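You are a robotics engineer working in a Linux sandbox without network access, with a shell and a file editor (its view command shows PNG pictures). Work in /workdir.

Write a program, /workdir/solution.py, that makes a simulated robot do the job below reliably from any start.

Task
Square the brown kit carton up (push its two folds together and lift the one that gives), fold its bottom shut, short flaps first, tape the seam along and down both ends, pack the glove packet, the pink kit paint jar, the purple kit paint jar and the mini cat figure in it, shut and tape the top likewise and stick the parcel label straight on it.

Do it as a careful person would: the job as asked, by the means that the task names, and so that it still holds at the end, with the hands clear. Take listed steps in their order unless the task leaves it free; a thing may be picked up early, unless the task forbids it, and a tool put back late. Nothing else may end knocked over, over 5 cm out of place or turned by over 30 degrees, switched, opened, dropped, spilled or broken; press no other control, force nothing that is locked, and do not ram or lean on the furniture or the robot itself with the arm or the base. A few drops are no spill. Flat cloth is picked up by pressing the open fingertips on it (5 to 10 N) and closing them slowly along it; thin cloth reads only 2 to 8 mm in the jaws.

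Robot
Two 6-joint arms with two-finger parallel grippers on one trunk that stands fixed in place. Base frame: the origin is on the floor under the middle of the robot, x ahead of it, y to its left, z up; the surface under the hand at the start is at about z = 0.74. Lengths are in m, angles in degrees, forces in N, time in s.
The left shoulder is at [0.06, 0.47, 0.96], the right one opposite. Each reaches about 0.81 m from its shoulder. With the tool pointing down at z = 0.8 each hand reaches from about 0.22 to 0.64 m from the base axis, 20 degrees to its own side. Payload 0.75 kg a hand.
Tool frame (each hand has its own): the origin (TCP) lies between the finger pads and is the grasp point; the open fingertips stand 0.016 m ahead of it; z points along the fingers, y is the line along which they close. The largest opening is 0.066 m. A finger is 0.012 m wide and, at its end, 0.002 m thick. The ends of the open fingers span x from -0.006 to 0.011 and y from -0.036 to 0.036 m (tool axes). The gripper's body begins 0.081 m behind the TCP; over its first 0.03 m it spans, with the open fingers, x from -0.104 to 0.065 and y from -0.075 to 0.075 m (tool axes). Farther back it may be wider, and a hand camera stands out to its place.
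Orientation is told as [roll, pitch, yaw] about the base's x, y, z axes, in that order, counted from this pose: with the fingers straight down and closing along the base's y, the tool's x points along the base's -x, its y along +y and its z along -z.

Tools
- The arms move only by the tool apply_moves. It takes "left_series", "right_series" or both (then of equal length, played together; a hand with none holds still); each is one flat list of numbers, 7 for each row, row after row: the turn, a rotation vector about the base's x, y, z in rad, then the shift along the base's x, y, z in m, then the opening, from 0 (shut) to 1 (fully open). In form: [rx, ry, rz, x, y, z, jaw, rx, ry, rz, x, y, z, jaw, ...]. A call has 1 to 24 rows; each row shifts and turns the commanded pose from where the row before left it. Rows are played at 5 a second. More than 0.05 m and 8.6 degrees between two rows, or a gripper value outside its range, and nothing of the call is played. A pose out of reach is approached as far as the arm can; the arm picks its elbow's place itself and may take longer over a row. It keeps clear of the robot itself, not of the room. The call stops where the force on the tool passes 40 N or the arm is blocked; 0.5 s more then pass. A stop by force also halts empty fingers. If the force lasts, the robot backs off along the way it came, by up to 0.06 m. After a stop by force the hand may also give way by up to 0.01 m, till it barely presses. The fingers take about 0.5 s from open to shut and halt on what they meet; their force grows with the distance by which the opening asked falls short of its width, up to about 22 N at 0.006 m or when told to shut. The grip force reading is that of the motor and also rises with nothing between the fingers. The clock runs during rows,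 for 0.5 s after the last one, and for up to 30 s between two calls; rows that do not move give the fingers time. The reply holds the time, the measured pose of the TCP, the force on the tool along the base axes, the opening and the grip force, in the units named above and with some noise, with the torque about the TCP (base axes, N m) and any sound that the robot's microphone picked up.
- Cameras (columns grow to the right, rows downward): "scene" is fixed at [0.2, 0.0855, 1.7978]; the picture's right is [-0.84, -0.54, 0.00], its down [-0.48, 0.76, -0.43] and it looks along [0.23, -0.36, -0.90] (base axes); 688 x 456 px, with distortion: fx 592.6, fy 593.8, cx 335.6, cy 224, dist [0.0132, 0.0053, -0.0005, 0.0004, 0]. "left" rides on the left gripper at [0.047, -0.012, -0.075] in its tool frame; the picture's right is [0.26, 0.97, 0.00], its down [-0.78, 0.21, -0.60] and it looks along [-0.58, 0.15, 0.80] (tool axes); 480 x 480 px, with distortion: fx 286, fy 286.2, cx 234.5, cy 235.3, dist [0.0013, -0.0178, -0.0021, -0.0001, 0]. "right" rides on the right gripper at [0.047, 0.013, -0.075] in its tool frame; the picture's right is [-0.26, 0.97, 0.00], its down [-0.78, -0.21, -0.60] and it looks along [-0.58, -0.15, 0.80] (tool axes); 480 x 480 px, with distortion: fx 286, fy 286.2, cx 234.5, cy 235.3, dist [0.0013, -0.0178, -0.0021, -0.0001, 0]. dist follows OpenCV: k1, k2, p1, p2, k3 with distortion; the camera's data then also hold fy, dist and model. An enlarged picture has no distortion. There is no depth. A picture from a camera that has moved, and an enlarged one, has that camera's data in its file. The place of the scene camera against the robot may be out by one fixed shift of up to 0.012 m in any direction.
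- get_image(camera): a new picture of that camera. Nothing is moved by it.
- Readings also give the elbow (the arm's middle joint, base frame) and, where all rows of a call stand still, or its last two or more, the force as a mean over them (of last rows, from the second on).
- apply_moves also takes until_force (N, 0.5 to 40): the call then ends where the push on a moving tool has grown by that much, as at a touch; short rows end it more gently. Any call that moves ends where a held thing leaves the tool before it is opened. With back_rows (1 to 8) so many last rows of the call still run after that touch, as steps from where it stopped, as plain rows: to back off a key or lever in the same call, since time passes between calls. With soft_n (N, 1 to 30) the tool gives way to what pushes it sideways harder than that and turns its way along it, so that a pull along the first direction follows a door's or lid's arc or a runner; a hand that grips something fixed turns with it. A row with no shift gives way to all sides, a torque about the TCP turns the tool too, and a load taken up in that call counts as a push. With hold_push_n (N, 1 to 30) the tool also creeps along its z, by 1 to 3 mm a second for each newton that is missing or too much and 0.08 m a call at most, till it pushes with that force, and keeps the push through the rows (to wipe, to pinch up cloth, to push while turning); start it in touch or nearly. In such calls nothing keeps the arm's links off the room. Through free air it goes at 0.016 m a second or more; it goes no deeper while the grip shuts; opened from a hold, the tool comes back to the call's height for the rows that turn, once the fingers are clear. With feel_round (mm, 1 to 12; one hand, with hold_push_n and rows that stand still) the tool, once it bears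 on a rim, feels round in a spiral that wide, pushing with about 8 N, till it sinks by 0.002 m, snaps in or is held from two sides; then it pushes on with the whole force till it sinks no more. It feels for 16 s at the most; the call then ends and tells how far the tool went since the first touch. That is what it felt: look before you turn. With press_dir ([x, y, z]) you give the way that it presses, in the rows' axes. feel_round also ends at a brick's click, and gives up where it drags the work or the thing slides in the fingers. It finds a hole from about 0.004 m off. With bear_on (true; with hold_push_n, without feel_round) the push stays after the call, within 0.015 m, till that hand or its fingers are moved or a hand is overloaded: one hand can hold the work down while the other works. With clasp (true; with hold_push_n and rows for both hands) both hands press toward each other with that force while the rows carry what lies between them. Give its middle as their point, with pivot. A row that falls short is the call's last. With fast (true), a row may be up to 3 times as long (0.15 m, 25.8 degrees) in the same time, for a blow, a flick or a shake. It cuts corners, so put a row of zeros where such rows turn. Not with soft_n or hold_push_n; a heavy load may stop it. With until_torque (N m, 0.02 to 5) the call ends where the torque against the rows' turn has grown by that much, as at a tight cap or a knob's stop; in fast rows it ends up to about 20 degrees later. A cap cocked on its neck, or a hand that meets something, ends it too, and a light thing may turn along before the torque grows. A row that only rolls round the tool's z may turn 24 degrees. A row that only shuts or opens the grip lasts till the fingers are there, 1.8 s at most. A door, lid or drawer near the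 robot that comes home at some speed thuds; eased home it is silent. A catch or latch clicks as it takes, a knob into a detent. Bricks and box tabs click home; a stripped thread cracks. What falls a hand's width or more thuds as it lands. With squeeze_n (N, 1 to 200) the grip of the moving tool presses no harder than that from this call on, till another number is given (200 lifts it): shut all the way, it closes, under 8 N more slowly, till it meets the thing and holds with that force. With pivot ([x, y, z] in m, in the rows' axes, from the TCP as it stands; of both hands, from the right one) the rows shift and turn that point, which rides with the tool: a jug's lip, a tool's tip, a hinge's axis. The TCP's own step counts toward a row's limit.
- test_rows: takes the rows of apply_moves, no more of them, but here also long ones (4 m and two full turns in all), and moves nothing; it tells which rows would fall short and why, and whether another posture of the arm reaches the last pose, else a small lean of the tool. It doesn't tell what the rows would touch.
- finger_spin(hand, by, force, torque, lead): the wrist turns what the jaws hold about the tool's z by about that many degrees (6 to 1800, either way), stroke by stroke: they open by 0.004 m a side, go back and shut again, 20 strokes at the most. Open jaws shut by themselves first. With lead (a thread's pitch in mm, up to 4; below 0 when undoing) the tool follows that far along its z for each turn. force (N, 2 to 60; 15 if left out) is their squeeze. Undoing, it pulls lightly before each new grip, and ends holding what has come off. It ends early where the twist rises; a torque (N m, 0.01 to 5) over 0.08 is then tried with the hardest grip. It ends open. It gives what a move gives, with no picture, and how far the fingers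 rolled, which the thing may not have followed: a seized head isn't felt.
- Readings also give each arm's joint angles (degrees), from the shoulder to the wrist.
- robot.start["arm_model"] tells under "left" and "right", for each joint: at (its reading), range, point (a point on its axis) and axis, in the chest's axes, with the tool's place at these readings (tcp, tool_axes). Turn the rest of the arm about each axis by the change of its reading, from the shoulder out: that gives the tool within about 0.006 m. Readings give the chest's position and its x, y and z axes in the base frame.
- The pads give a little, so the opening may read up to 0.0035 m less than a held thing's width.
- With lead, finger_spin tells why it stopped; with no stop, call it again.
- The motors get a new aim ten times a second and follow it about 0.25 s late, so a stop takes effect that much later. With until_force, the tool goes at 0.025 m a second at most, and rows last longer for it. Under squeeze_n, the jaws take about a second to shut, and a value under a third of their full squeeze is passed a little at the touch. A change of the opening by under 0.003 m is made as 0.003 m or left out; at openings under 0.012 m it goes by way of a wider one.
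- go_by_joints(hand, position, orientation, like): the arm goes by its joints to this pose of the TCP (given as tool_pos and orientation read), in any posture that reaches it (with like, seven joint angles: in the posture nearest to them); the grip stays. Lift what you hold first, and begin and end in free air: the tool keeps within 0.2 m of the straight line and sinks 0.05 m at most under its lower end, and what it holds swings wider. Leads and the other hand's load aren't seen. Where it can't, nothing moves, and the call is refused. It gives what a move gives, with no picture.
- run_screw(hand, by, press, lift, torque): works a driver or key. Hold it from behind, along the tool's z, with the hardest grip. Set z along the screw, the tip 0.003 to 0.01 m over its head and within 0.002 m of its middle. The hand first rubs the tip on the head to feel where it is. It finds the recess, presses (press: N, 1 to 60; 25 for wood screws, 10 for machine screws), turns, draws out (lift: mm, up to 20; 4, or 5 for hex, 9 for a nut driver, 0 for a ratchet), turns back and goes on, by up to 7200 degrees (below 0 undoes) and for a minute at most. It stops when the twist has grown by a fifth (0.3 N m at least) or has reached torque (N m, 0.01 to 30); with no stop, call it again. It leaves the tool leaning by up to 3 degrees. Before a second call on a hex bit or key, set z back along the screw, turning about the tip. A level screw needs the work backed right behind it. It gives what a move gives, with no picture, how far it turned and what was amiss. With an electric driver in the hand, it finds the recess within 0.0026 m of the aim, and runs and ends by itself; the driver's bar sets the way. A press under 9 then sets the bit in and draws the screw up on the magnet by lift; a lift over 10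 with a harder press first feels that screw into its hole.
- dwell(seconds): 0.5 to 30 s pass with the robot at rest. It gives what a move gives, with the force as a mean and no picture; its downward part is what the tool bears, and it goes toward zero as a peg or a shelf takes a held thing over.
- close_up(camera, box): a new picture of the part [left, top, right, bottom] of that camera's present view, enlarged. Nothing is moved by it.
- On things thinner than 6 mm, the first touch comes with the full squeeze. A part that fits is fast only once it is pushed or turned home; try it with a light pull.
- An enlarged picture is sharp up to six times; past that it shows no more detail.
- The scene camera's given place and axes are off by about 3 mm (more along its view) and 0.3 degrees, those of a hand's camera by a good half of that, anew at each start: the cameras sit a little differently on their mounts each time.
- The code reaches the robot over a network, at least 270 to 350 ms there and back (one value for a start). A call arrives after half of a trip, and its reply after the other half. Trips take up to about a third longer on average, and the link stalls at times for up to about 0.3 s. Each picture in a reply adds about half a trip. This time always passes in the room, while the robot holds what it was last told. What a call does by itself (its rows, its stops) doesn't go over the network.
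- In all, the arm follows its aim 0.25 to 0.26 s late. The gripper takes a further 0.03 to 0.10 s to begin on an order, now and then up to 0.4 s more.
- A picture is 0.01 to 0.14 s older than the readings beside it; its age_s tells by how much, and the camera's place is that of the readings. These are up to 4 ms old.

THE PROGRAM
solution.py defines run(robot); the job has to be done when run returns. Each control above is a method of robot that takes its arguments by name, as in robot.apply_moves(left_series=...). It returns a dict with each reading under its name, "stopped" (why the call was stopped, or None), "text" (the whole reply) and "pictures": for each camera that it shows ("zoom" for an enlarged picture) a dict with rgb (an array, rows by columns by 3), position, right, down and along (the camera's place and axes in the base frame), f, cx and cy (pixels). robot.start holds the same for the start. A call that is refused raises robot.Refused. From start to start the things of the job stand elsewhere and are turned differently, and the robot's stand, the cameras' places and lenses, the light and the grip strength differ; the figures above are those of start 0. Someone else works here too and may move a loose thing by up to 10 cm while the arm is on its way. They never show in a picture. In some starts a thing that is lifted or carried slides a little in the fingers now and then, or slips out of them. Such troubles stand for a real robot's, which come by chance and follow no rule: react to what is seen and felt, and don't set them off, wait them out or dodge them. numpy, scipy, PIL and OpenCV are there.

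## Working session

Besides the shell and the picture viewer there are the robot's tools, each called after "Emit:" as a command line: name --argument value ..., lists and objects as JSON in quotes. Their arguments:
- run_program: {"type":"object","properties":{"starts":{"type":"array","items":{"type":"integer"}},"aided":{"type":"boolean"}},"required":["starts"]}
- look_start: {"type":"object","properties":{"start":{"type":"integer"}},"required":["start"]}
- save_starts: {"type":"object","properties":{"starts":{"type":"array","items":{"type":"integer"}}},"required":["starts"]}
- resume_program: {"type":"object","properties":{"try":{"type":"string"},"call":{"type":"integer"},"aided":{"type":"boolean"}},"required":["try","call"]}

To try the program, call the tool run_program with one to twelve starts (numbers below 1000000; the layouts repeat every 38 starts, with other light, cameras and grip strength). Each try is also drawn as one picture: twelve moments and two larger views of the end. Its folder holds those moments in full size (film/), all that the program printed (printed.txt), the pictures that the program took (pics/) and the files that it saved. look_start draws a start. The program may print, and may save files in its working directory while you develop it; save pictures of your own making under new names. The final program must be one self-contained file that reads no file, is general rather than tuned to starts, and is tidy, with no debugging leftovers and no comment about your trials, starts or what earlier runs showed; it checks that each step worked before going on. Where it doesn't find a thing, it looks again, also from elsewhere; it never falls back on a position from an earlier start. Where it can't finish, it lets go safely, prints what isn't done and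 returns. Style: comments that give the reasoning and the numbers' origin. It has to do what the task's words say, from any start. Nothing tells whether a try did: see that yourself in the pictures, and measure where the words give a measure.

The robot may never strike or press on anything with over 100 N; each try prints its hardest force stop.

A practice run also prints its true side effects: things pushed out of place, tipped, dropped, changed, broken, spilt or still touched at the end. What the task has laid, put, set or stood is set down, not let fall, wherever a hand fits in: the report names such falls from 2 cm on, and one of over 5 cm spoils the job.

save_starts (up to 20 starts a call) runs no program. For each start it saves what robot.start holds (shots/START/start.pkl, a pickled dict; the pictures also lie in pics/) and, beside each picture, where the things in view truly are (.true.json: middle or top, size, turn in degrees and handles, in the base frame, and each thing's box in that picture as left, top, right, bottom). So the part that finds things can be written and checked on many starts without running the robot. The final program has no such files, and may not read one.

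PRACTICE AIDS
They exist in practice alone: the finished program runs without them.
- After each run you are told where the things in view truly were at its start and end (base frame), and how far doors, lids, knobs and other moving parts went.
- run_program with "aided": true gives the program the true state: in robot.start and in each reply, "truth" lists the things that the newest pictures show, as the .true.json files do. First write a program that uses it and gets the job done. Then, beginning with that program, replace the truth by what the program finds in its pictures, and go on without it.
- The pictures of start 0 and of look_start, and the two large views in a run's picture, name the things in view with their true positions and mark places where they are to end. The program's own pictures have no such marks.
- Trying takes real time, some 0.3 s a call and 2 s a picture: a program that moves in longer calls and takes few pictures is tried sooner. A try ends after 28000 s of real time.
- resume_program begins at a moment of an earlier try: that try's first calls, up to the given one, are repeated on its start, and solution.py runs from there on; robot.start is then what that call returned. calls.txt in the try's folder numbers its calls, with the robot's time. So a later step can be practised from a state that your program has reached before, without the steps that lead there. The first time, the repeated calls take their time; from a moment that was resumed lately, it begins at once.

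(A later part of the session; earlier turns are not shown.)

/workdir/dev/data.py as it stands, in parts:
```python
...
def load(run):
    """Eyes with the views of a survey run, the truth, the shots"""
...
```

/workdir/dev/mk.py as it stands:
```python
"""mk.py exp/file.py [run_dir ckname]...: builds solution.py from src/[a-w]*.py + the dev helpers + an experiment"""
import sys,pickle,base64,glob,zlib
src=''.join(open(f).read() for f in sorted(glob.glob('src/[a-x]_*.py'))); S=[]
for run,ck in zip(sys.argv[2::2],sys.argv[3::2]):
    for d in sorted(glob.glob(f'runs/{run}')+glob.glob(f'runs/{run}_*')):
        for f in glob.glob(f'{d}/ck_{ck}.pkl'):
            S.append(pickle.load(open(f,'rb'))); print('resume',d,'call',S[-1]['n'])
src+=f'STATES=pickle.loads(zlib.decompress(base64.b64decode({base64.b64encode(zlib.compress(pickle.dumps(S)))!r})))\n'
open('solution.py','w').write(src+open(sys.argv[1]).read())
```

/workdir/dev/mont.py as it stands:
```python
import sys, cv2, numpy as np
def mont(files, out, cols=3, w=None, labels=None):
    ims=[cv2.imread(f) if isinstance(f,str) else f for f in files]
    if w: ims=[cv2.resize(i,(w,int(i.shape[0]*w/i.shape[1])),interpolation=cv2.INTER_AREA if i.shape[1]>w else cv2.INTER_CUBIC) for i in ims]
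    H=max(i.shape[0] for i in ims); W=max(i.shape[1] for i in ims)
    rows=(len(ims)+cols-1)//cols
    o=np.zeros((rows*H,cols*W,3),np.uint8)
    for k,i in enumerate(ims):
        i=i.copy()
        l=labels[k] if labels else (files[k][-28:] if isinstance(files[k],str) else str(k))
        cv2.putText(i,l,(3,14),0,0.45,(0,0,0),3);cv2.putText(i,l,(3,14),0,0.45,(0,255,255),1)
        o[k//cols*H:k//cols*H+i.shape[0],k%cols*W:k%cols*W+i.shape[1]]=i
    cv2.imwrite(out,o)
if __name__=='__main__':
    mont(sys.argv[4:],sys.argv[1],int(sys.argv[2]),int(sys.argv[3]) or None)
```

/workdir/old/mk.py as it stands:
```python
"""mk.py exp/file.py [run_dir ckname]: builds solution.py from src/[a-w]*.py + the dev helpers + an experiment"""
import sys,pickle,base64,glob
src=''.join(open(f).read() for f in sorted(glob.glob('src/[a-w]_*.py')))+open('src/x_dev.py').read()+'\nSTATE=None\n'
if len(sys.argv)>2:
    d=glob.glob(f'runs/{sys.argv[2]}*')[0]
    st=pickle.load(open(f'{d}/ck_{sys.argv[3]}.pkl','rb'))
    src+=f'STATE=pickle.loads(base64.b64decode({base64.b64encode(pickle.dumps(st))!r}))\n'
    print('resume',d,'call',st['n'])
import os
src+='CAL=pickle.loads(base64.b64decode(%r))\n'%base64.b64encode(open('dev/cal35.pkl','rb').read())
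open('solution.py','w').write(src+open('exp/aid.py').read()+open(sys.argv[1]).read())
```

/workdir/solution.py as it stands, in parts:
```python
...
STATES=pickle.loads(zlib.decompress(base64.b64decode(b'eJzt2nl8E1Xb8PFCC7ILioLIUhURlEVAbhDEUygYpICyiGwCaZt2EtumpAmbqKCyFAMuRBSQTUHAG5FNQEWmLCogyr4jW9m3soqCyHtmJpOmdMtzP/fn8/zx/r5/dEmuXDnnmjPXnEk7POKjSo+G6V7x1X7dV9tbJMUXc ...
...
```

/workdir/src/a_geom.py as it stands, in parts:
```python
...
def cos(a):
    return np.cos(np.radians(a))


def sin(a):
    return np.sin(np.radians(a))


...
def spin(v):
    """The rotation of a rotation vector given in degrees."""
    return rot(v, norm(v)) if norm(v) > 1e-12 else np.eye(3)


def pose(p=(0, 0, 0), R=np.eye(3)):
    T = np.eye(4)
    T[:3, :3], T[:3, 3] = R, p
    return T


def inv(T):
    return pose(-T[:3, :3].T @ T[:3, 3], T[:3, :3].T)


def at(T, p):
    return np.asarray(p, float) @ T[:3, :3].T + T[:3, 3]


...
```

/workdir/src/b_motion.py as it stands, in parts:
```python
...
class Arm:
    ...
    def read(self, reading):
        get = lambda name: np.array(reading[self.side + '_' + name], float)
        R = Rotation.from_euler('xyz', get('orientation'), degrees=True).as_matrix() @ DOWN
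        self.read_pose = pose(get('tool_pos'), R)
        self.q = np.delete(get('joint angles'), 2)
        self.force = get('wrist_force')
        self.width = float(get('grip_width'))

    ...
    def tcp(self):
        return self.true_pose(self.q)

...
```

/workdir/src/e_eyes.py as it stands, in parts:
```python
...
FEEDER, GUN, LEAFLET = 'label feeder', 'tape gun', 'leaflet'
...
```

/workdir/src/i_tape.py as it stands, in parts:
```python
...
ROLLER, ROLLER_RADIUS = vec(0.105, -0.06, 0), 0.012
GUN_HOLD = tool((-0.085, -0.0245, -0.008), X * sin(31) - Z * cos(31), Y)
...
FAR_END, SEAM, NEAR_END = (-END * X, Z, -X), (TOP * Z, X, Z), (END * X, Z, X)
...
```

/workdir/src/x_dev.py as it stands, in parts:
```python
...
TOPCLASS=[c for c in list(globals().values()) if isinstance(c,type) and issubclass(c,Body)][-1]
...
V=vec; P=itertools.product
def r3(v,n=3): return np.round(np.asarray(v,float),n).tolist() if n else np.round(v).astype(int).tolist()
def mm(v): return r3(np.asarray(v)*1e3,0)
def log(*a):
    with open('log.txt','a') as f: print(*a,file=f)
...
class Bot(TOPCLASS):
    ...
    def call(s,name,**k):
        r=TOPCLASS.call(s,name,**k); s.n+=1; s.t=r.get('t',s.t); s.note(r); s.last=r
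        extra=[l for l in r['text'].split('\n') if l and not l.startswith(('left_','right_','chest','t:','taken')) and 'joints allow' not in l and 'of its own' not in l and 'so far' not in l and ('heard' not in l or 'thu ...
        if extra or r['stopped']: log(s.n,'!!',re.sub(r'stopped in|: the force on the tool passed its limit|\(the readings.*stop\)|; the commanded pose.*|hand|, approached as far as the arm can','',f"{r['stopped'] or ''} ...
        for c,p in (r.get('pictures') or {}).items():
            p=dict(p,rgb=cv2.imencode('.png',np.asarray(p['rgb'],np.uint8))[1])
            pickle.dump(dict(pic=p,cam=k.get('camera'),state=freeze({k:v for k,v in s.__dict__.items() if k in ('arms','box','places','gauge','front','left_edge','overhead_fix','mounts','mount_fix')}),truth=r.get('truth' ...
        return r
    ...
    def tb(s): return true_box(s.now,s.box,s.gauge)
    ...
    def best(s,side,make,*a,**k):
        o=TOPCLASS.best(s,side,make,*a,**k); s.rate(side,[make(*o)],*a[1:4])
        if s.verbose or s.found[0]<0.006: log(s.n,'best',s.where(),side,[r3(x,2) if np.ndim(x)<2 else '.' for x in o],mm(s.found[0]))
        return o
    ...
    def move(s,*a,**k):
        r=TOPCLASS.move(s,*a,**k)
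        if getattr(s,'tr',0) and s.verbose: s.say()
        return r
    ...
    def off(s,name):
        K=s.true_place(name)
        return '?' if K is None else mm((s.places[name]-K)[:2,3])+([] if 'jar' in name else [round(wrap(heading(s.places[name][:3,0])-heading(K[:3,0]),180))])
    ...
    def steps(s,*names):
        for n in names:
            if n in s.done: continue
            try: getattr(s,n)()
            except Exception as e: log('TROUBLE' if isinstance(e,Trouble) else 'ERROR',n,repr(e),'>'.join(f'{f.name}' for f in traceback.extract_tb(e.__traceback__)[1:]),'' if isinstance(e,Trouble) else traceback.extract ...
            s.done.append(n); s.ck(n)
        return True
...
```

View /workdir/runs/085_start1/film.png

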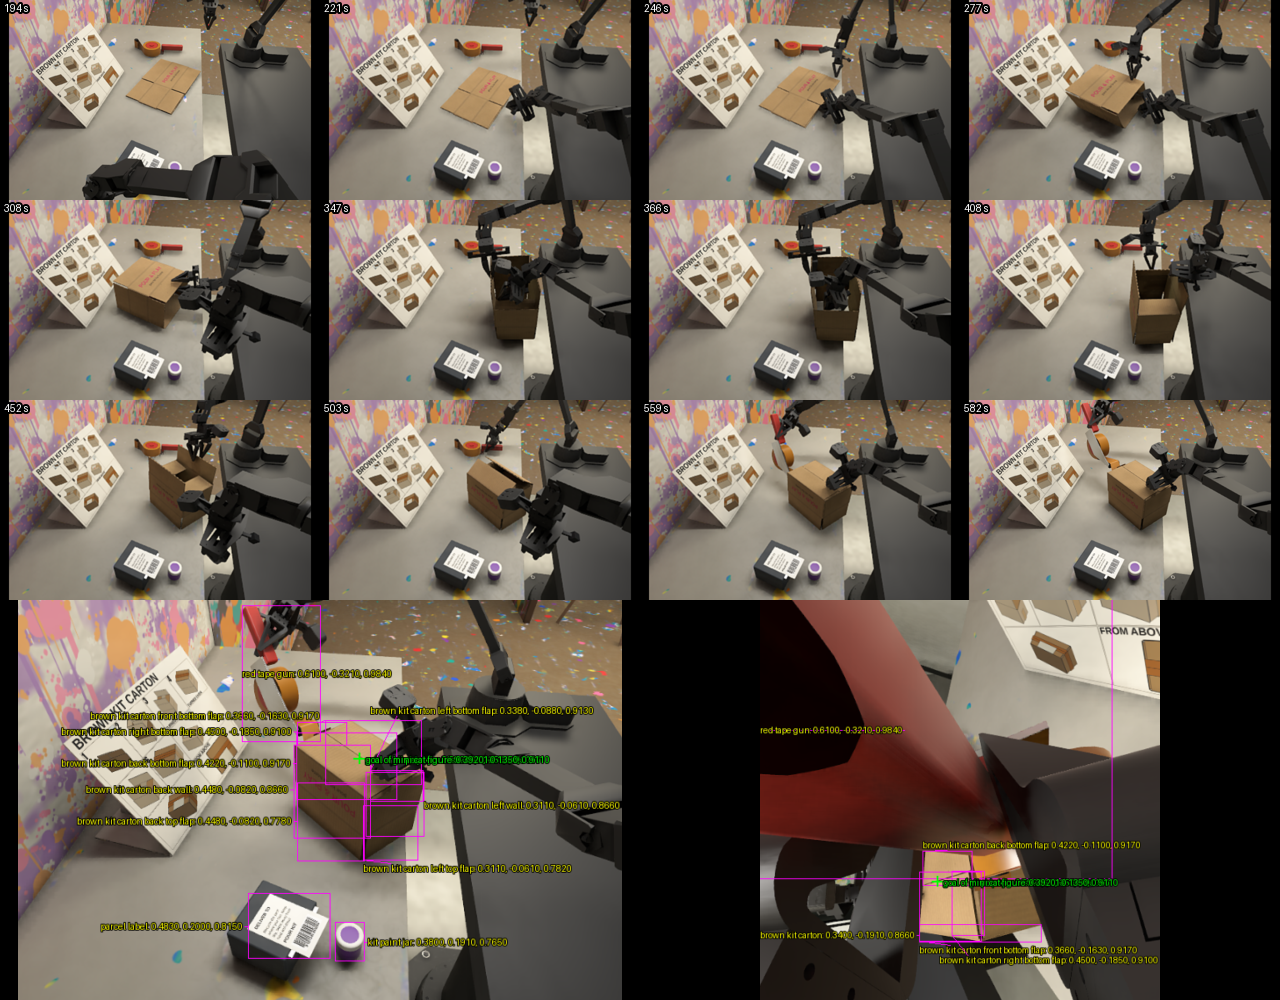

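```bash
cd /workdir; cat exp/e42.py | head -70; python3 - <<'E'
import pickle
d=pickle.load(open('runs/085_start1/shot_0320.pkl','rb'))
for t in d['truth']:
    if 'gun' in t['name'] or t['name']=='brown kit carton': print(t)
E
```

```text
def run(robot):
    b=Aid(robot,STATE)
    try: b.tape()
    except Trouble as e: log('TROUBLE',e)
    log(b.heard); b.ck('taped'); b.find_box()
    b.return_gun(); b.shift("left",0.06*Z); K=b.box.frame
    b.travel('left',view_pose('left',at(K,(0.22,-0.06,0.08)),at(K,(0.11,0,0.02)),-Z),b.around(),0.066); b.pic('left');b.ck('free')
{'name': 'brown kit carton', 'centre': [0.34, -0.191, 0.866], 'size': [0.22, 0.101, 0.004], 'yaw': -42.0, 'tilt': 90, 'foot_top_z': [0.816, 0.917]}
{'name': 'red tape gun', 'centre': [0.61, -0.32, 0.984], 'size': [0.307, 0.125, 0.058], 'yaw': 132.0, 'tilt': 97, 'foot_top_z': [0.825, 1.142], 'handles': [[0.641, -0.36, 1.064]]}
```

```bash
cd /workdir; cat src/h_pack.py src/j_open.py
```

```text
# ---------------------------------------------------------------- packing
# The short flaps sweep through both ends of the carton when they are pressed in. Only the flat
# packet may lie there; the jars and the cat stand in a row across the middle. The packet goes
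# in tilted by 15 degrees, which keeps the hand's rail off the short flap above it.

FLOOR = -HEIGHT - 0.0005  # in the middle; the short flaps raise it by a board at the ends
PLACES = {
    PACKET: [pose((0.046 * end, y, FLOOR + BOARD + 0.0195), rot(Y, -15 * end) @ rot(Z, 90))
             for end in (-1, 1) for y in (0.012, -0.012)],
    PINK: [pose((0, 0.047, FLOOR + 0.025), rot(Z, yaw)) for yaw in (90, 70, 110)],
    PURPLE: [pose((0, -0.047, FLOOR + 0.025), rot(Z, yaw)) for yaw in (90, 70, 110)],
    CAT: [pose((0, 0, FLOOR + 0.0385))]}
# How far over its middle each is held, and the squeeze in N; the packet is of thin card.
HOLDS = {PACKET: (0.013, 7), PINK: (0.019, 14), PURPLE: (0.019, 14), CAT: (0.0275, 10)}
PARKED = 0.17  # the work on the carton stays to the right of this y


class Packer(Folder):
    def plan_carry(self, side, name, goals, exact):
        """The tool's poses at both ends and the goal, for the best way to bring a thing to one of
        these goals; None if there is none. Only the packet has to be gripped in one direction."""
        frame, size, boxes = self.places[name], SIZES[name], self.around([name])
        yaws = (0, 180) if name == PACKET or name == CAT and exact else range(0, 360, 20)
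        picks = [frame @ pose(R=rot(Z, yaw)) for yaw in yaws]
        puts = [goal @ pose(R=rot(Z, yaw)) for goal in goals for yaw in ((0, 180) if exact else range(0, 360, 30))]
        plans = []
        for lean in (0, 8, -8, 16, -16, 24, -24) + (34, -34, 44, -44) * (not exact):
            hold = tool((HOLDS[name][0] + 1e-4 * abs(lean)) * Z, rot(Y, lean) @ -Z, Y)
            rate = lambda frames, rise, width: self.rate(side, [[shifted(K @ hold, rise * Z), K @ hold] for K in frames], boxes, width)
            room, pick = rate(picks, 0.07, OPENING if len(yaws) > 2 else min(size[1] + 0.018, OPENING))
            if room > 0.003:
                room_there, put = rate(puts, 0.1, size[1] + 0.008)
                if room_there > 0.003:
                    goal = puts[put] @ inv(picks[pick]) @ frame
                    plans.append((min(room, room_there, 0.0095) - 1e-4 * abs(lean), picks[pick] @ hold, puts[put] @ hold, goal))
                    if min(room, room_there) >= 0.0095:
                        break
        return max(plans, key=lambda plan: plan[0])[1:] if plans else None

    def descend(self, side, T, speed=0.08):
        """Goes straight to T from a settled pose, and tells whether nothing was in the way."""
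        free = self.move({side: T}, speed=speed) and norm(self.arms[side].lag) < 0.009
        if free:
            self.settle(side, tries=2)
        return free

    def pick(self, side, name, T):
        """Takes a thing with the tool at T, as corrected by a last look, and tells whether it has it."""
        arm, size = self.arms[side], SIZES[name]
        self.travel(side, shifted(T, 0.07 * Z), self.around(), OPENING if size[1] > 0.04 else 0.056)
        self.settle(side)
        correction = self.check_place(side, name)
        if correction is None:
            return False
        T = correction @ T
        self.move({side: shifted(T, 0.045 * Z)})
        self.settle(side)
        if self.descend(side, T):
            self.grip(side, 0, rest=3, squeeze_n=HOLDS[name][1])
            if abs(arm.width - size[1]) < 0.011 and self.shift(side, 0.07 * Z) and arm.width > 0.02:
                arm.load = at(inv(T) @ self.places.pop(name), box_points(size))
                return True
        self.release(side, OPENING)
        return False

    def release(self, side, width):
        """The fingers open wide only when they are over the neighbours, before the hand goes up."""
        arm = self.arms[side]
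        arm.load = np.zeros((0, 3))
        self.grip(side, min(arm.width + 0.011, width), rest=2)
        self.shift(side, 0.007 * Z)
        self.grip(side, width)
        self.shift(side, 0.11 * Z if arm.goal[2, 3] < 0.83 else 0.03 * Z)

    def carry(self, side, name, plan):
        """Tries to bring a thing to its goal, and tells whether it was set down there."""
        arm, (pick, put, goal) = self.arms[side], plan
        if not self.pick(side, name, pick):
            return False
        held = self.travel(side, shifted(put, (0.115 if self.boxed(goal) else 0.06) * Z), self.around())
        if held:
            self.settle(side)
            held = self.descend(side, shifted(put, 0.01 * Z))
            held = held and self.move({side: shifted(put, -0.001 * Z)}, speed=0.03)
        held = held and arm.width > 0.02
        self.places[name] = standing(*(goal if held else arm.tcp)[:2, 3], TABLE + SIZES[name][2] / 2,
                                     heading(goal[:3, 0]) * (name in (PACKET, CAT)))
        self.release(side, min(max(arm.width, 0.03) + 0.02, OPENING))
        if not held:
            self.find_again(name)
        return held

    def boxed(self, frame):
        return isinstance(self.box, Box) and (np.abs(at(inv(self.box.frame), frame[:3, 3]))[:2] < (LENGTH / 2, WIDTH / 2)).all()

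    def plan_parking(self, side, name):
        """A way to a spot that lies on the table and leaves a finger's room round the thing: on the
        left, or for the right hand in the middle, from where the left one takes it on."""
        xs = np.arange(0.28, 0.61, 0.012)
        xs, ys = (xs, np.arange(0.45, PARKED + 0.005, -0.012)) if side == 'left' else (xs[:9:2], np.arange(0.04, -0.09, -0.02))
        others, reach = self.around([name]), max(SIZES[name][:2]) / 2
        spots = [pose((x, y, TABLE + SIZES[name][2] / 2)) for y in ys for x in xs
                 if min(x - self.front, self.left_edge - y) > reach + 0.014
                 and gap(vec(x, y, TABLE + 0.005)[None], others) > reach + 0.028]
        return self.plan_carry(side, name, spots[:5], False)

    def clear_table(self):
        """Parks the things to pack on the left, out of the carton's way."""
        for _ in range(16):
            names = sorted((name for name in HOLDS if self.places[name][1, 3] < PARKED), key=lambda name: -self.places[name][1, 3])
            plans = ((side, name, self.plan_parking(side, name)) for side in HANDS for name in (names if side == 'left' else names[::-1]))
            side, name, plan = next((choice for choice in plans if choice[2]), (None,) * 3)
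            if not names:
                return
            if plan is None:
                break
            self.carry(side, name, plan)
            if side == 'right' or self.places[name][1, 3] < PARKED:
                self.go_home(side)
        raise Trouble('the table cannot be cleared for the carton')

    def pack(self):
        for name, places in PLACES.items():
            for _ in range(6):
                # What can't be gripped as it has to go in is first put where it can.
                plan = (self.plan_carry('left', name, [self.box.frame @ place for place in places], True)
                        or self.plan_parking('left', name))
                if plan is None:
                    raise Trouble(f'the {name} cannot be put in')
                self.carry('left', name, plan)
                if self.boxed(self.places[name]):
                    break
            else:
                raise Trouble(f'the {name} does not stay in the fingers')
            del self.places[name]


# ---------------------------------------------------------------- squaring the carton up
# Pushed from both folds the flat carton only tilts, so its lower layer is held down. The long flap
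# below juts out 3.5 mm beyond the short one above, and the left fingertip presses on that ledge.
# The right hand pushes the other fold toward the first and lifts it. The creases spring back by
# over 50 degrees, so it goes on to where they end, at 135 degrees.

LEDGE = vec(0.12, -FLAT_HALF + 0.0015, BOARD)
SWING = (8, 16, 25, 35, 46, 58, 72, 86, 100, 112, 122, 130, 138)
FLAT_POINTS = np.vstack([border(0, FLAT_LENGTH, -FLAT_HALF, FLAT_HALF, 0.01, -0.001, 0.012), rectangle(0, FLAT_LENGTH, -0.1, 0.1, 0.01, 0.06)])
FLAT_MIDDLE = vec(FLAT_LENGTH / 2, 0, 0)
FLAT_SPOTS = {'left': vec(0.02, -0.105, 0.008), 'right': vec(0.2, 0, FLAT_TOP)}
# The space that the flaps sweep, from 65 mm up and less the 8 mm that a hand is asked to keep.
SWEPT = pose((0.13, 0, 0.115)), (0.48, 2 * FLAT_HALF - 0.016, 0.1)


class Opener(Taper):
    def on_ledge(self, frame, lean, aside, sign, out=0.0, rise=0.0):
        """The left tool, leaning away from the upper layer, with its leading corner on the ledge."""
        way = rot(Z, -aside)
        corner = LEDGE + vec(0, -out, rise) + way @ vec(0.005 * np.sign(aside), 0.002 * cos(lean), 0.002 * sin(lean))
        return frame @ fingers(corner, way @ Y * sin(lean) - Z * cos(lean), sign * Z)

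    def under_wall(self, tube, lean, aside, sign, angle, radius=0.125, along=-0.07, rise=0.0):
        """The open right tool with its lower fingertip under the wall at the fold that gives. It is
        nearly in line with the ledge, so that its push doesn't turn the carton."""
        z = tube.frame[:3, :3] @ rot(Z, aside) @ (-X * sin(lean) - Z * cos(lean))
        T = fingers(tube.on_wall(angle, radius, along) + rise * Z, z, sign * Z)
        return shifted(T, sign * T[:3, 1] * (OPENING / 2 + 0.002))

    def plan_opening(self, tube):
        """The room left by the best way for both hands, and the ways."""
        boxes, frame = self.things(), tube.frame
        pins = list(product((44, 40), (20, 0, 30, 40), (1, -1)))
        paths = [[self.on_ledge(frame, *way, 0.018, 0.03), self.on_ledge(frame, *way, 0, 0.016)] for way in pins]
        room, pin = self.rate('left', paths, boxes + [(frame @ SWEPT[0], SWEPT[1])], enough=0.015)
        lifts = list(product((44, 36), (0, 15, -15), (1, -1)))
        paths = [[self.under_wall(tube, *way, angle) for angle in (138, 90, 45)] + [self.under_wall(tube, *way, 0, 0.172, -0.1, 0.02)]
                 for way in lifts]
        more, lift = self.rate('right', paths, boxes, OPENING, enough=0.015) if room > 0 else (-1, None)
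        return (min(room, more), pins[pin], lifts[lift]) if more > 0 else (-1, None, None)

    def swing_room(self, frame):
        """The room for the carton to swing over, and for the right fingertip on the table."""
        swept = np.vstack([FLAT_POINTS] + [np.linspace((-k, -FLAT_HALF, k), (-k, FLAT_HALF, k), 14) for k in (0.04, 0.075, 0.11)])
        return min(gap(at(frame, swept), self.things()) - 0.008, at(frame, (FLAT_LENGTH + 0.022, -0.1, 0))[0] - self.front)

    def opening_place(self):
        """The place with the most room for all that, and among equals the one with the least turn."""
        places, now = [], heading(self.box.frame[:3, 0])
        for x, y, yaw in product(np.arange(0.29, 0.385, 0.013), np.arange(-0.19, -0.07, 0.015), (now, *range(-115, -69, 7))):
            frame = standing(x, y, TABLE, yaw) @ pose(-LEDGE * vec(1, 1, 0))
            effort = 1e-4 * abs(yaw - now) + 0.002 * (yaw != now) + 0.04 * abs(y + 0.12)
            places.append((min(self.swing_room(frame), 0.025) - effort, frame))
        best = (-1, None)
        for score, frame in sorted(places, key=lambda place: -place[0]):
            if score > best[0]:
                best = max(best, (score + 2 * (self.plan_opening(Tube(frame))[0] - 0.015), frame), key=lambda place: place[0])
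        if best[1] is None:
            raise Trouble('there is no room to open the carton')
        return best[1]

    def bring_flat(self, goal):
        """One fingertip can only shift the flat carton. It is turned by two, at a place where the
        left hand reaches it."""
        start, things = self.box.frame, self.things()
        unturned = shifted(start, at(goal, FLAT_MIDDLE) - at(start, FLAT_MIDDLE))

        def merit(turning):
            stations = [start, *turning, goal]
            points = np.vstack([at(between(A, B, k / 5), FLAT_POINTS) for A, B in zip(stations, stations[1:]) for k in range(1, 6)])
            reach = max(norm((at(K, FLAT_SPOTS['left']) - SHOULDER['left'])[:2]) for K in turning)
            room = min(gap(points, things), points[:, 0].min() - self.front + 0.08, 0.02)  # it may overhang a little
            way = sum(norm((B - A)[:3, 3]) + 0.2 * (A is not B) for A, B in zip(stations, stations[1:]))
            return room - 3 * max(reach - 0.615, 0) - 0.01 * way

        if abs(wrap(heading(goal[:3, 0]) - heading(start[:3, 0]))) < 1:
            return self.slide({'right': FLAT_SPOTS['right']}, goal)
        offsets = [vec(x, y, 0) for x, y in product(np.arange(-0.15, 0.151, 0.025), repeat=2)]
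        first, second = max(((A, B) for offset in offsets for A in (start, shifted(unturned, offset))
                             for B in (goal, shifted(goal, offset))), key=merit)
        if first is not start:
            self.slide({'right': FLAT_SPOTS['right']}, first)
        self.slide(FLAT_SPOTS, second)

    def feel_table(self, side, T, width):
        """By how much higher than at T the fingertip meets the table; it ends 8 mm above it."""
        self.travel(side, shifted(T, 0.035 * Z), self.around(), width)
        self.move({side: shifted(T, 0.006 * Z)})
        self.settle(side)
        self.lower([side], 4, 0.035)
        error = self.arms[side].tcp[2, 3] - T[2, 3]
        self.move({side: shifted(T, (error + 0.008) * Z)})
        return error

    def pin_ledge(self, way, height):
        """Comes in at that height over the lower flap till the upper one stops it, and presses down
        there. Gives how far over the ledge the fingertip then stands: it is 3.5 mm lower on the
        table and 7.5 mm higher on the upper flap."""
        frame = self.box.frame
        error = self.feel_table('left', self.on_ledge(frame, *way, 0.024, -BOARD), 0)
        place = lambda out, rise: self.on_ledge(frame, *way, out, rise + error)
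        self.trace({'left': [place(out, height) for out in (0.02, 0.017, 0.014, 0.011, 0.008, 0.005, 0.001, -0.004, -0.008)]})
        self.shift('left', -Z * (height + 0.017), speed=0.03)
        _, pushed, miss = (self.left.tcp - place(0, 0))[:3, 3] @ frame[:3, :3]
        self.box.frame = frame @ pose(max(pushed - 0.003, 0) * Y)
        return miss

    def lift_fold(self, way):
        """The fingertip doesn't fit under the fold at first and only takes it by its edge, from
        which it would slip later on. So it lifts twice, the second time from farther beneath."""
        error = self.feel_table('right', self.under_wall(self.box, *way, 0, 0.175, -0.1), OPENING)
        place = lambda angle, radius, along, rise=0.0: self.under_wall(self.box, *way, angle, radius, along, rise + error)
        self.trace({'right': [place(0, radius, -0.1, 0.003) for radius in (0.172, 0.167, 0.162)]})
        extra = (self.right.goal - place(0, 0.162, -0.1, 0.003))[:3, 3]
        path = [place(0, 0.142, -0.1, 0.003)] + [place(angle, 0.139, -0.1) for angle in (4, 10, 20, 32, 45)]
        if not self.move({'right': [shifted(T, extra) for T in path]}, speed=0.04, rest=12):
            return
        self.move({'right': [place(angle, 0.15, -0.1) for angle in (32, 20, 8)] + [place(6, 0.16, -0.07)]}, speed=0.06)
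        self.trace({'right': [place(angle, 0.125, -0.07) for angle in SWING]}, most=0.008)
        self.call('dwell', seconds=4)
        self.box.angle = 88
        self.move({'right': [place(angle, 0.125, -0.07) for angle in (122, 105, 88, 72, 60)]}, speed=0.07)

    def square_up(self):
        height, goal = 0.0025, None
        for _ in range(12):
            room, pin, lift = self.plan_opening(self.box)
            room = min(room, self.swing_room(self.box.frame))
            if room < 0.012:
                goal = self.opening_place() if goal is None else goal
            if room < 0.012 and (room < 0.004 or np.abs(at(self.box.frame, FLAT_POINTS) - at(goal, FLAT_POINTS)).max() > 0.012):
                self.bring_flat(goal)
            else:
                miss = self.pin_ledge(pin, height)
                if -0.0018 < miss < 0.003:
                    self.lift_fold(lift)
                    self.back_off('right')
                else:
                    height = np.clip(height - 0.0015 * np.sign(miss), -0.001, 0.006)
                self.back_off('left', by=0.06)
            self.find_box()
            if self.box.angle > 70:
                return
        raise Trouble('the carton does not open')

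    def stand_up(self, goal):
        """Takes the upper bottom flap and stands the carton on its top flaps. The hand holds on."""
        self.box = self.box.as_box()
        centre = pose(-HEIGHT / 2 * Z)
        raised = [pose((*K[:2, 3], 0.93), K[:3, :3]) for K in (self.box.frame @ centre, goal @ centre)]
        stations = [between(*raised, k / 4) @ inv(centre) for k in range(5)] + [shifted(goal, 0.012 * Z)]
        self.pinch('right', 'left', stations, (-24, -30))
        self.drag(['right'], stations)
        self.lower(['right'])
        self.box.frame = goal
```

```bash
cd /workdir; python3 - <<'E'
import json,glob,numpy as np
R=[]
for f in sorted(glob.glob('shots/*/pics/*scene*.true.json'))[:38]:
    d=json.load(open(f)); d=d if isinstance(d,list) else d.get('things',d)
    for t in d:
        if 'gun' in t['name']:
            a=np.radians(t['yaw']); h=np.subtract(t['handles'][0],t['centre']); 
            R.append([h[0]*np.cos(a)+h[1]*np.sin(a),-h[0]*np.sin(a)+h[1]*np.cos(a),h[2],t['tilt'],t['centre'][2]])
R=np.array(R); print(R.mean(0),R.std(0),len(R))
E
cat dev/lib.py dev/plan.py dev/logs.sh dev/last.sh
```

```text
[-0.0936195  -0.01758756  0.          0.          0.769     ] [0.00023641 0.00010617 0.         0.         0.        ] 2
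import glob as _g
for _f in sorted(_g.glob('/workdir/src/[a-x]_*.py')): exec(compile(open(_f).read(),_f,'exec'))
np.set_printoptions(precision=3,suppress=True,linewidth=170)
exec(open('/workdir/dev/data.py').read())
"""kinematic stand-in: Dry(start) has the true layout and perfect arms"""
exec(open('/workdir/dev/lib.py').read())
import sys,traceback,copy
DB=pickle.load(open('/workdir/dev/db.pkl','rb')); FRICTION[:]=0; SAG[:]=0
class Fake:
    class Refused(Exception): pass
    def __init__(s,start):
        s.start=pickle.load(open(f'/workdir/shots/{start}/start.pkl','rb')); s.rd=dict(s.start); s.n=s.rows=0; s.cmd={}; s.hold=0.002
        for h in HANDS: s.put(h,HOME[h]); s.start.update({k:v for k,v in s.rd.items() if k!='pictures'})
    def put(s,h,T):
        q=ik(h,T); s.cmd[h]=T
        if q is not None: s.rd[h+'_joint angles']=list(np.insert(q,2,0))
        s.rd[h+'_tool_pos']=list(T[:3,3]); s.rd[h+'_orientation']=Rotation.from_matrix(T[:3,:3]@DOWN.T).as_euler('xyz',degrees=True)
    def reply(s): s.n+=1; return dict(s.rd,text='',stopped=None,pictures={})
    def apply_moves(s,left_series=None,right_series=None,**k):
        s.rows+=len(left_series or right_series)//7
        for h,r in (('left',left_series),('right',right_series)):
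            if r:
                T=s.cmd[h]
                for row in np.reshape(r,(-1,7)): T=pose(T[:3,3]+row[3:6],Rotation.from_rotvec(row[:3]).as_matrix()@T[:3,:3])
                s.put(h,T); s.rd[h+'_grip_width']=max(row[6]*0.066,s.hold if 'squeeze_n' in k or s.rd[h+'_grip_width']==s.hold else 0)
        return s.reply()
    def __getattr__(s,n): return lambda **k:s.reply()
class Dry(TOPCLASS):
    def __init__(s,start):
        F=Fake(start); st=pickle.load(open(f'/workdir/shots/{start}/start.pkl','rb')); R=copy.copy(F.start)
        s.mk=None; F.start=st; TOPCLASS.__init__(s,F)
        for h in HANDS: s.arms[h].read(F.rd); s.arms[h].restart()
        d=DB[start]; s.places=dict(d['places']); s.box=Tube(d['flat']); s.front,s.left_edge=d['edges'] or (0.25,0.42)
        s.places.setdefault(LEAFLET,standing(0.68,-0.25,TABLE,0)); s.places.setdefault(GUN,standing(0.52,-0.64,0.769,5)); s.notes=[]; s.start=start
    def lower(s,*a,**k): pass
    def pin_ledge(s,w,h): K=s.box.frame; TOPCLASS.pin_ledge(s,w,h); s.box.frame=K; return 0
    def roll(s,face,along,slope,off):
        TOPCLASS.roll(s,face,along,slope,off); return ['rip'] if off<0 else []
    def feel_table(s,*a): TOPCLASS.feel_table(s,*a); return 0
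    def check_place(s,side,name): return np.eye(4)
    def find_box(s,*a,**k): s.go_home(*HANDS); return True
    def find_again(s,name): raise Trouble('find again '+name)
    def rate(s,*a,**k): s.found=TOPCLASS.rate(s,*a,**k); return s.found
    def best(s,side,make,*a,**k):
        o=TOPCLASS.best(s,side,make,*a,**k); s.rate(side,[make(*o)],*a[1:4]); s.notes.append(f"{sys._getframe(1).f_code.co_name[:6]}.{side[0]}{s.found[0]*1e3:.0f}"); s.way=o; return o
    def pick(s,side,name,T):
        s.robot.hold=SIZES[name][1]; s.notes.append(f"{side[0]}:{name[:3]}{np.degrees(np.arccos(min(1,-T[2,2]))):.0f}"); return TOPCLASS.pick(s,side,name,T)
    def release(s,*a): s.robot.hold=0.002; return TOPCLASS.release(s,*a)
def each(f,starts=None):
    from multiprocessing import Pool
    global _f; _f=f
    with Pool(2) as p:
        for line in p.imap(_one,starts or [int(a) for a in sys.argv[1:]] or range(38)): print(line,flush=True)
def _one(start):
    b=Dry(start); t0=time.time()
    try: r=_f(b) or ''
    except Trouble as e: r=f'TROUBLE {e} in '+'>'.join(f.name for f in traceback.extract_tb(e.__traceback__)[2:])
    return f"{start} {' '.join(b.notes)} {r} [{b.robot.n} calls {b.robot.rows} rows {time.time()-t0:.0f}s]"
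def why(b,side,path,boxes,width=0.0):
    arm=b.arms[side]; out=[]
    for T in path:
        q=arm.joints_for(T)
        if q is None: out.append('ik'); continue
        R=b.room(side,[],width); pts=at(T,R.points); g=[gap(pts,[x]) for x in boxes]; k=int(np.argmin(g))
        w=R.points[np.argmin([gap(p[None],[boxes[k]]) for p in pts])]
        out.append(f"s{slack(side,q)*1e3:.0f} a{R.clearance(q)*1e3:.0f} g{g[k]*1e3:.0f}#{k-len(boxes)}{mm(w)} q{r3(q,0)}")
    return '\n   '.join(out)
#!/bin/bash
# logs.sh [run prefix] [lines]
r=${1:-$(ls runs | sort | tail -1 | cut -d_ -f1)}
for d in $(ls -d runs/${r}* | sort -V); do echo "== $d"; tail -${2:-60} $d/log.txt | cut -c1-${W:-220}; done
#!/bin/bash
# last.sh cols width [from] : log + montage of the newest run's own pictures
d=$(ls -d runs/* | sort | tail -1); echo $d; cat $d/log.txt | cut -c1-260 | tail -${LINES_:-60}
f=$(ls $d/pics/*.png | grep -v /000_ | tail -n ${3:-12}); [ -n "$f" ] && python3 dev/mont.py v/a.png $1 $2 $f
```

```bash
cd /workdir; python3 - <<'E'
s=open('src/x_dev.py').read()
s=s.replace("""    def roll(s,face,along,slope,off):
        r=TOPCLASS.roll(s,face,along,slope,off); k='FSN'[[face is f for f in (FAR_END,SEAM,NEAR_END)].index(True)]
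""","""    def true_gun(s):
        t=s.now.get('red tape gun'); N=s.right.tcp@inv(GUN_HOLD)
        if not t: return None
        c,h=at(s.gauge,t['centre']),at(s.gauge,t['handles'][0])
        f=lambda p:np.r_[(N[:3,:3]@spin(p)@V(-.0936,-.0176,0)-(h-c))*1e3,np.degrees(np.arccos((N[:3,:3]@spin(p))[2,2]))-t['tilt'],p*0.01]
        p=least_squares(f,np.ones(3)*.1).x; R=N[:3,:3]@spin(p); s.inhand=p
        return pose(c+R@V(.0365,.009,0),R)
    def gunsay(s,tag='',face=None):
        G=s.true_gun(); b=s.tb()
        if G is None or b is None: return log(s.n,tag,'?')
        N=s.right.tcp@inv(GUN_HOLD); p=at(inv(b.frame),at(G,ROLLER))
        if face: p=V((p-face[0])@face[1],p[1],(p-face[0])@face[2])
        log(s.n,tag,mm(p),'in hand',r3(s.inhand,0),mm(at(inv(N),at(G,ROLLER))-ROLLER),'box',mm(at(inv(s.box.frame),b.frame[:3,3])))
    def take_gun(s):
        s.call('get_image',camera='scene'); log('gun off',s.off(GUN)); TOPCLASS.take_gun(s); s.gunsay(f'taken w{s.right.width*1e3:.1f} f{s.last["right_finger_force"]}')
    def roll(s,face,along,slope,off):
        r=TOPCLASS.roll(s,face,along,slope,off); k='FSN'[[face is f for f in (FAR_END,SEAM,NEAR_END)].index(True)]
        if s.verbose==2: s.gunsay(f'{k} {along*1e3:.0f} {off*1e3:.0f} {r or ""}',face)
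""")
s=s.replace("if s.verbose or s.found[0]<0.006","if s.verbose==1 or s.found[0]<0.006").replace("if getattr(s,'tr',0) and s.verbose:","if getattr(s,'tr',0) and s.verbose==1:")
open('src/x_dev.py','w').write(s)
E
cat > exp/f5.py <<'E'
def run(robot):
    b=Bot(robot,STATES); b.verbose=2
    if b.steps('fold_long','find_box','take_gun','hold_seam'): b.gunsay('held'); b.steps('tape')
    b.call('get_image',camera='right')
E
python3 dev/mk.py exp/f5.py 083_start1 shut_bottom 084_start7 shut_bottom
```

```text
resume runs/083_start1 call 247
resume runs/084_start7 call 316
```

Emit:
resume_program --try "083_start1" --call 247 --aided true

```text
start 1: the program ran to its end; ended at 581 s after 74 calls; force stops 0; side effects: kit carton back bottom is still touched; kit carton front bottom is still touched; pk gun is still touched; picture: runs/086_start1/film.png
truly, at the start (base frame, m): brown kit carton middle [0.492, -0.237, 0.742], turned -112.0 degrees; glove packet middle [0.354, 0.099, 0.753], turned 71.0 degrees; brown kit carton inside top [0.45, -0.22, 0.818], turned -112.0 degrees; kit paint jar middle [0.335, -0.077, 0.765], turned -112.0 degrees; kit paint jar middle [0.38, 0.191, 0.765], turned -3.0 degrees; mini cat figure middle [0.491, 0.069, 0.778], turned 104.0 degrees; parcel label middle [0.483, 0.2, 0.815], turned -108.0 degrees; brown kit carton back bottom flap middle [0.354, -0.343, 0.751], turned to 0.0 degrees (shut 90.0, open 0.0); brown kit carton front bottom flap middle [0.409, -0.204, 0.742], turned to 0.0 degrees (shut 90.0, open 0.0); brown kit carton left bottom flap middle [0.426, -0.173, 0.748], turned to 0.0 degrees (shut 90.0, open 0.0); label feeder middle [0.507, 0.192, 0.777], turned -108.0 degrees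; brown kit carton back wall middle [0.437, -0.376, 0.751], turned to 178.0 degrees (shut 90.0, open 0.0); brown kit carton left wall middle [0.505, -0.204, 0.748], turned to 2.0 degrees (shut 90.0, open 0.0); brown kit carton back top flap middle [0.52, -0.409, 0.751], turned to 0.0 degrees (shut 90.0, open 0.0); brown kit carton left top flap middle [0.584, -0.235, 0.748], turned to 0.0 degrees (shut 90.0, open 0.0); brown kit carton front top flap middle [0.575, -0.269, 0.742], turned to 0.0 degrees (shut 90.0, open 0.0)
truly, at the end (base frame, m): brown kit carton middle [0.341, -0.191, 0.866], turned -43.0 degrees; glove packet middle [0.378, 0.353, 0.753], turned 180.0 degrees; brown kit carton inside top [0.394, -0.135, 0.911], turned -43.0 degrees; kit paint jar middle [0.601, 0.376, 0.765], turned -1.0 degrees; kit paint jar middle [0.38, 0.191, 0.765], turned -3.0 degrees; mini cat figure middle [0.49, 0.376, 0.778], turned -1.0 degrees; parcel label middle [0.483, 0.2, 0.815], turned -108.0 degrees; brown kit carton left bottom flap middle [0.342, -0.088, 0.913], turned to 90.3 degrees (shut 90.0, open 0.0); brown kit carton front bottom flap middle [0.368, -0.164, 0.917], turned to 90.2 degrees (shut 90.0, open 0.0); brown kit carton back bottom flap middle [0.425, -0.112, 0.917], turned to 90.3 degrees (shut 90.0, open 0.0); brown kit carton left wall middle [0.315, -0.061, 0.866], turned to 87.4 degrees (shut 90.0, open 0.0); red tape gun middle [0.61, -0.329, 0.982], turned 131.0 degrees; brown kit carton back wall middle [0.451, -0.084, 0.866], turned to 92.6 degrees (shut 90.0, open 0.0); brown kit carton right bottom flap middle [0.451, -0.187, 0.91], turned to 95.3 degrees (shut 90.0, open 0.0); brown kit carton left top flap middle [0.315, -0.061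, 0.782], turned to -0.1 degrees (shut 90.0, open 0.0); brown kit carton back top flap middle [0.451, -0.084, 0.778], turned to 0.4 degrees (shut 90.0, open 0.0)
truly, parts that move: brown kit carton back bottom flap turns from 90 (shut) to 0 (open) degrees: 0 at the start, -0.5 to 90.4 on the way, 90.3 at the end; brown kit carton front bottom flap turns from 90 (shut) to 0 (open) degrees: 0 at the start, -1.3 to 90.3 on the way, 90.2 at the end; brown kit carton left bottom flap turns from 90 (shut) to 0 (open) degrees: 0 at the start, 0 to 90.3 on the way, 90.3 at the end; brown kit carton back wall turns from 90 (shut) to 0 (open) degrees: 178 at the start, 90.9 to 178 on the way, 92.6 at the end; brown kit carton left wall turns from 90 (shut) to 0 (open) degrees: 2 at the start, 2 to 89.1 on the way, 87.4 at the end; brown kit carton back top flap turns from 90 (shut) to 0 (open) degrees: 0 at the start, 0 to 3.1 on the way, 0.4 at the end; brown kit carton left top flap turns from 90 (shut) to 0 (open) degrees: 0 at the start, -0.1 to 0 on the way, -0.1 at the end; brown kit carton front top flap turns from 90 (shut) to 0 (open) degrees: 0 at the start, -0.3 to 2.1 on the way, 2.1 at the end
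```

```bash
cd /workdir; W=200 dev/logs.sh "" 70
```

```text
== runs/086_start1
resumed 247 ['survey', 'clear_table', 'square_up', 'shut_bottom']
247 best fold_long>bend left [0.0, -36.0, -20.0, -0.6] 4
247 best fold_long>bend right [0.0, -40.0, 270.0, 0.0] 4
265  [390, -134, 917] h137.2 sk2.6 n90 f95 l50 r53 d[5, 5],2
gun off ?
271 taken w21.7 f31.8 [-561, 172, -75] in hand [-1, 5, 0] [3, 1, -19] box [0, -1, 0]
278 held [-558, 169, -69] in hand [-1, 5, 0] [3, 3, -19] box [0, 0, 0]
282 F -23 18  [-33, -16, 16] in hand [-1, 5, 0] [3, 2, -19] box [0, 1, 0]
283 F -23 -36 ['rip'] [-64, -12, 2] in hand [-6, 4, 11] [8, 41, -12] box [-1, 1, 0]
284 F -16 -36  [-60, -16, 1] in hand [-4, 5, 12] [8, 42, -16] box [-1, 1, 0]
285 F -9 -36  [-46, -16, 1] in hand [-4, 5, 11] [8, 41, -16] box [-1, 1, 0]
286 F -1 -36  [-39, -14, 1] in hand [-5, 4, 11] [9, 41, -13] box [-1, 1, 0]
287 F 6 -36 ['rip'] [-29, -14, 0] in hand [-5, 4, 11] [8, 41, -13] box [-1, 1, 0]
288 F 13 -36  [-25, -11, 1] in hand [-5, 4, 12] [8, 43, -11] box [-1, 1, 0]
289 F 10 18  [-3, -12, 30] in hand [-5, 4, 8] [8, 29, -12] box [-1, 1, 0]
290 F -29 18  [-48, -18, 31] in hand [-4, 5, 8] [8, 28, -16] box [-1, 1, 0]
291 F -29 -40 ['snap'] [-74, -16, 1] in hand [-4, 4, 11] [9, 42, -15] box [-1, 1, 0]
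292 F -21 -40  [-67, -11, 1] in hand [-6, 4, 12] [9, 44, -12] box [-1, 1, 0]
293 F -14 -40  [-55, -12, 1] in hand [-6, 4, 12] [10, 44, -12] box [0, 1, 0]
294 F -6 -40 ['rip'] [-46, -15, 2] in hand [-5, 4, 12] [9, 46, -14] box [0, 1, 0]
295 F 2 -40  [-39, -15, 2] in hand [-5, 4, 12] [9, 45, -15] box [0, 1, 0]
296 F 9 -40 ['rip'] [-29, -16, 1] in hand [-5, 5, 12] [9, 44, -16] box [0, 1, 0]
297 F 17 -40  [-21, -13, 1] in hand [-6, 4, 12] [9, 44, -13] box [0, 1, 0]
298 F 10 18 ['rip'] [-5, -14, 29] in hand [-5, 4, 9] [10, 32, -12] box [0, 1, 0]
299 F -35 18  [-58, -15, 31] in hand [-6, 5, 9] [9, 33, -14] box [0, 1, 0]
300 F -35 -44 ['snap'] [-80, -17, 2] in hand [-5, 5, 12] [10, 43, -15] box [0, 1, 0]
301 F -27 -44  [-74, -12, 2] in hand [-6, 4, 12] [10, 45, -13] box [-1, 1, 0]
302 F -19 -44  [-64, -11, 0] in hand [-7, 4, 12] [11, 45, -11] box [-1, 1, 0]
303 F -11 -44  [-51, -14, 1] in hand [-7, 4, 12] [10, 45, -14] box [-1, 1, 0]
304 F -3 -44 ['rip'] [-44, -11, 2] in hand [-7, 4, 13] [10, 47, -11] box [0, 1, 0]
305 F 5 -44 ['rip'] [-38, -11, 2] in hand [-8, 4, 13] [11, 48, -11] box [0, 1, 0]
306 F 13 -44  [-28, -11, 2] in hand [-8, 4, 13] [11, 47, -11] box [0, 1, 0]
307 F 21 -44  [-19, -12, 0] in hand [-7, 4, 12] [11, 46, -11] box [0, 1, 0]
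308 F 10 18 ['rip'] [-3, -12, 30] in hand [-6, 4, 9] [12, 32, -12] box [0, 1, 0]
309 F -41 18  [-64, -14, 32] in hand [-6, 4, 8] [11, 32, -13] box [0, 1, 0]
310 F -41 -48 ['snap'] [-89, -18, 1] in hand [-5, 5, 12] [11, 45, -15] box [0, 1, 0]
311 F -33 -48  [-85, -8, 2] in hand [-8, 3, 13] [11, 51, -9] box [0, 1, 0]
312 F -24 -48  [-76, -9, 3] in hand [-8, 3, 15] [12, 55, -9] box [0, 1, 0]
313 F -16 -48  [-63, -10, 1] in hand [-8, 3, 14] [12, 52, -9] box [0, 1, 0]
314 F -8 -48  [-55, -8, 2] in hand [-9, 3, 14] [11, 53, -6] box [0, 1, 0]
315 F 0 -48 ['rip'] [-45, -11, 1] in hand [-8, 3, 14] [12, 52, -10] box [0, 1, 0]
316 F 8 -48  [-38, -11, 1] in hand [-8, 3, 14] [12, 52, -10] box [0, 1, 0]
317 F 17 -48 ['rip'] [-29, -11, 1] in hand [-8, 3, 14] [12, 52, -10] box [0, 1, 0]
318 F 25 -48  [-21, -8, 1] in hand [-9, 3, 14] [12, 53, -7] box [0, 1, 0]
319 F 10 18 ['rip'] [-6, -12, 28] in hand [-6, 4, 8] [13, 31, -11] box [0, 1, 0]
319 tape  F -23 6 F F snap-29 -6 9 F 10 F snap-35 -3 5 F 10 F snap-41 0 17 F 10
TROUBLE tape Trouble('the tape does not stick to the end of the carton') tape>tape>tape_up 
```

```bash
cd /workdir; ls runs/086_start1/pics | tail -8; cat dev/mont.py | head -20; cat dev/data.py
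```

```text
310_zoom.json
310_zoom.png
311_scene.json
311_scene.png
367_scene.json
367_scene.png
368_right.json
368_right.png
import sys, cv2, numpy as np
def mont(files, out, cols=3, w=None, labels=None):
    ims=[cv2.imread(f) if isinstance(f,str) else f for f in files]
    if w: ims=[cv2.resize(i,(w,int(i.shape[0]*w/i.shape[1])),interpolation=cv2.INTER_AREA if i.shape[1]>w else cv2.INTER_CUBIC) for i in ims]
    H=max(i.shape[0] for i in ims); W=max(i.shape[1] for i in ims)
    rows=(len(ims)+cols-1)//cols
    o=np.zeros((rows*H,cols*W,3),np.uint8)
    for k,i in enumerate(ims):
        i=i.copy()
        l=labels[k] if labels else (files[k][-28:] if isinstance(files[k],str) else str(k))
        cv2.putText(i,l,(3,14),0,0.45,(0,0,0),3);cv2.putText(i,l,(3,14),0,0.45,(0,255,255),1)
        o[k//cols*H:k//cols*H+i.shape[0],k%cols*W:k%cols*W+i.shape[1]]=i
    cv2.imwrite(out,o)
if __name__=='__main__':
    mont(sys.argv[4:],sys.argv[1],int(sys.argv[2]),int(sys.argv[3]) or None)
import glob,json,os,time
def shots(run): return [pickle.load(open(f,'rb')) for f in sorted(glob.glob(f'/workdir/runs/{run}/shot_*.pkl'))]
def mont(ims,cols,w,out='/workdir/v/a.png'):
    ims=[cv2.resize(np.clip(i,0,255).astype(np.uint8),(w,int(i.shape[0]*w/i.shape[1])),interpolation=cv2.INTER_AREA) for i in ims]
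    ims=[np.dstack([i]*3) if i.ndim==2 else i for i in ims]
    rows=[ims[k:k+cols] for k in range(0,len(ims),cols)]; o=[]
    for r in rows:
        R_=np.zeros((max(i.shape[0] for i in r),cols*w,3),np.uint8)
        for k,i in enumerate(r): R_[:i.shape[0],k*w:(k+1)*w]=i
        o.append(R_)
    cv2.imwrite(out,np.vstack(o)[...,::-1])
def load(run):
    """Eyes with the views of a survey run, the truth, the shots"""
    start=int(run.split('start')[1]); st=pickle.load(open(f'/workdir/shots/{start}/start.pkl','rb')) if start<38 else None
    class R: pass
    R.start=st; b=Eyes(R); S=shots(run); T={}
    for s in S:
        for t in s['truth'] or []: T[t['name']+(str(t['centre']) if 'jar' in t['name'] else '')]=t
    def view(s):
        for h in HANDS: b.arms[h].q=s['q'][h]; b.arms[h].width=s['w'][h]
        v=b.view(s['pic'],s['cam'] if s['cam'] in HANDS else None); v.tag=s['tag']; return v
    return b,view,S,T
RUNS=[os.path.basename(d) for d in sorted(glob.glob('/workdir/runs/079_*'),key=lambda d:int(d.split('start')[1]))]
def calibrated(run):
    b,view,S,T=load(run); c=pickle.load(open(f'/workdir/runs/{run}/cal.pkl','rb'))
    for h in HANDS: b.arms[h].__dict__.update(c['arms'][h])
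    b.__dict__.update(c['own']); F={}
    for k,t in T.items():
        if 'centre' in t and 'yaw' in t: F[k]=c['gauge']@pose(t['centre'],rot(Z,t['yaw']))
    return b,[view(s) for s in S],F
def rect(v,K,z,half,n=160,im=None):
    a=np.linspace(-half,half,n); x,y=np.meshgrid(a,-a); P_=at(K,np.stack([x,y,0*x+z],-1)); c,w=v.look_up(v.rgb if im is None else im,P_)
    return c*(0.4+0.6*(w[...,None] if c.ndim==3 else w)),w.mean()
```

```bash
cd /workdir; python3 dev/mont.py v/a.png 2 640 runs/086_start1/pics/368_right.png runs/086_start1/pics/367_scene.png
```

```text
(no output)
```

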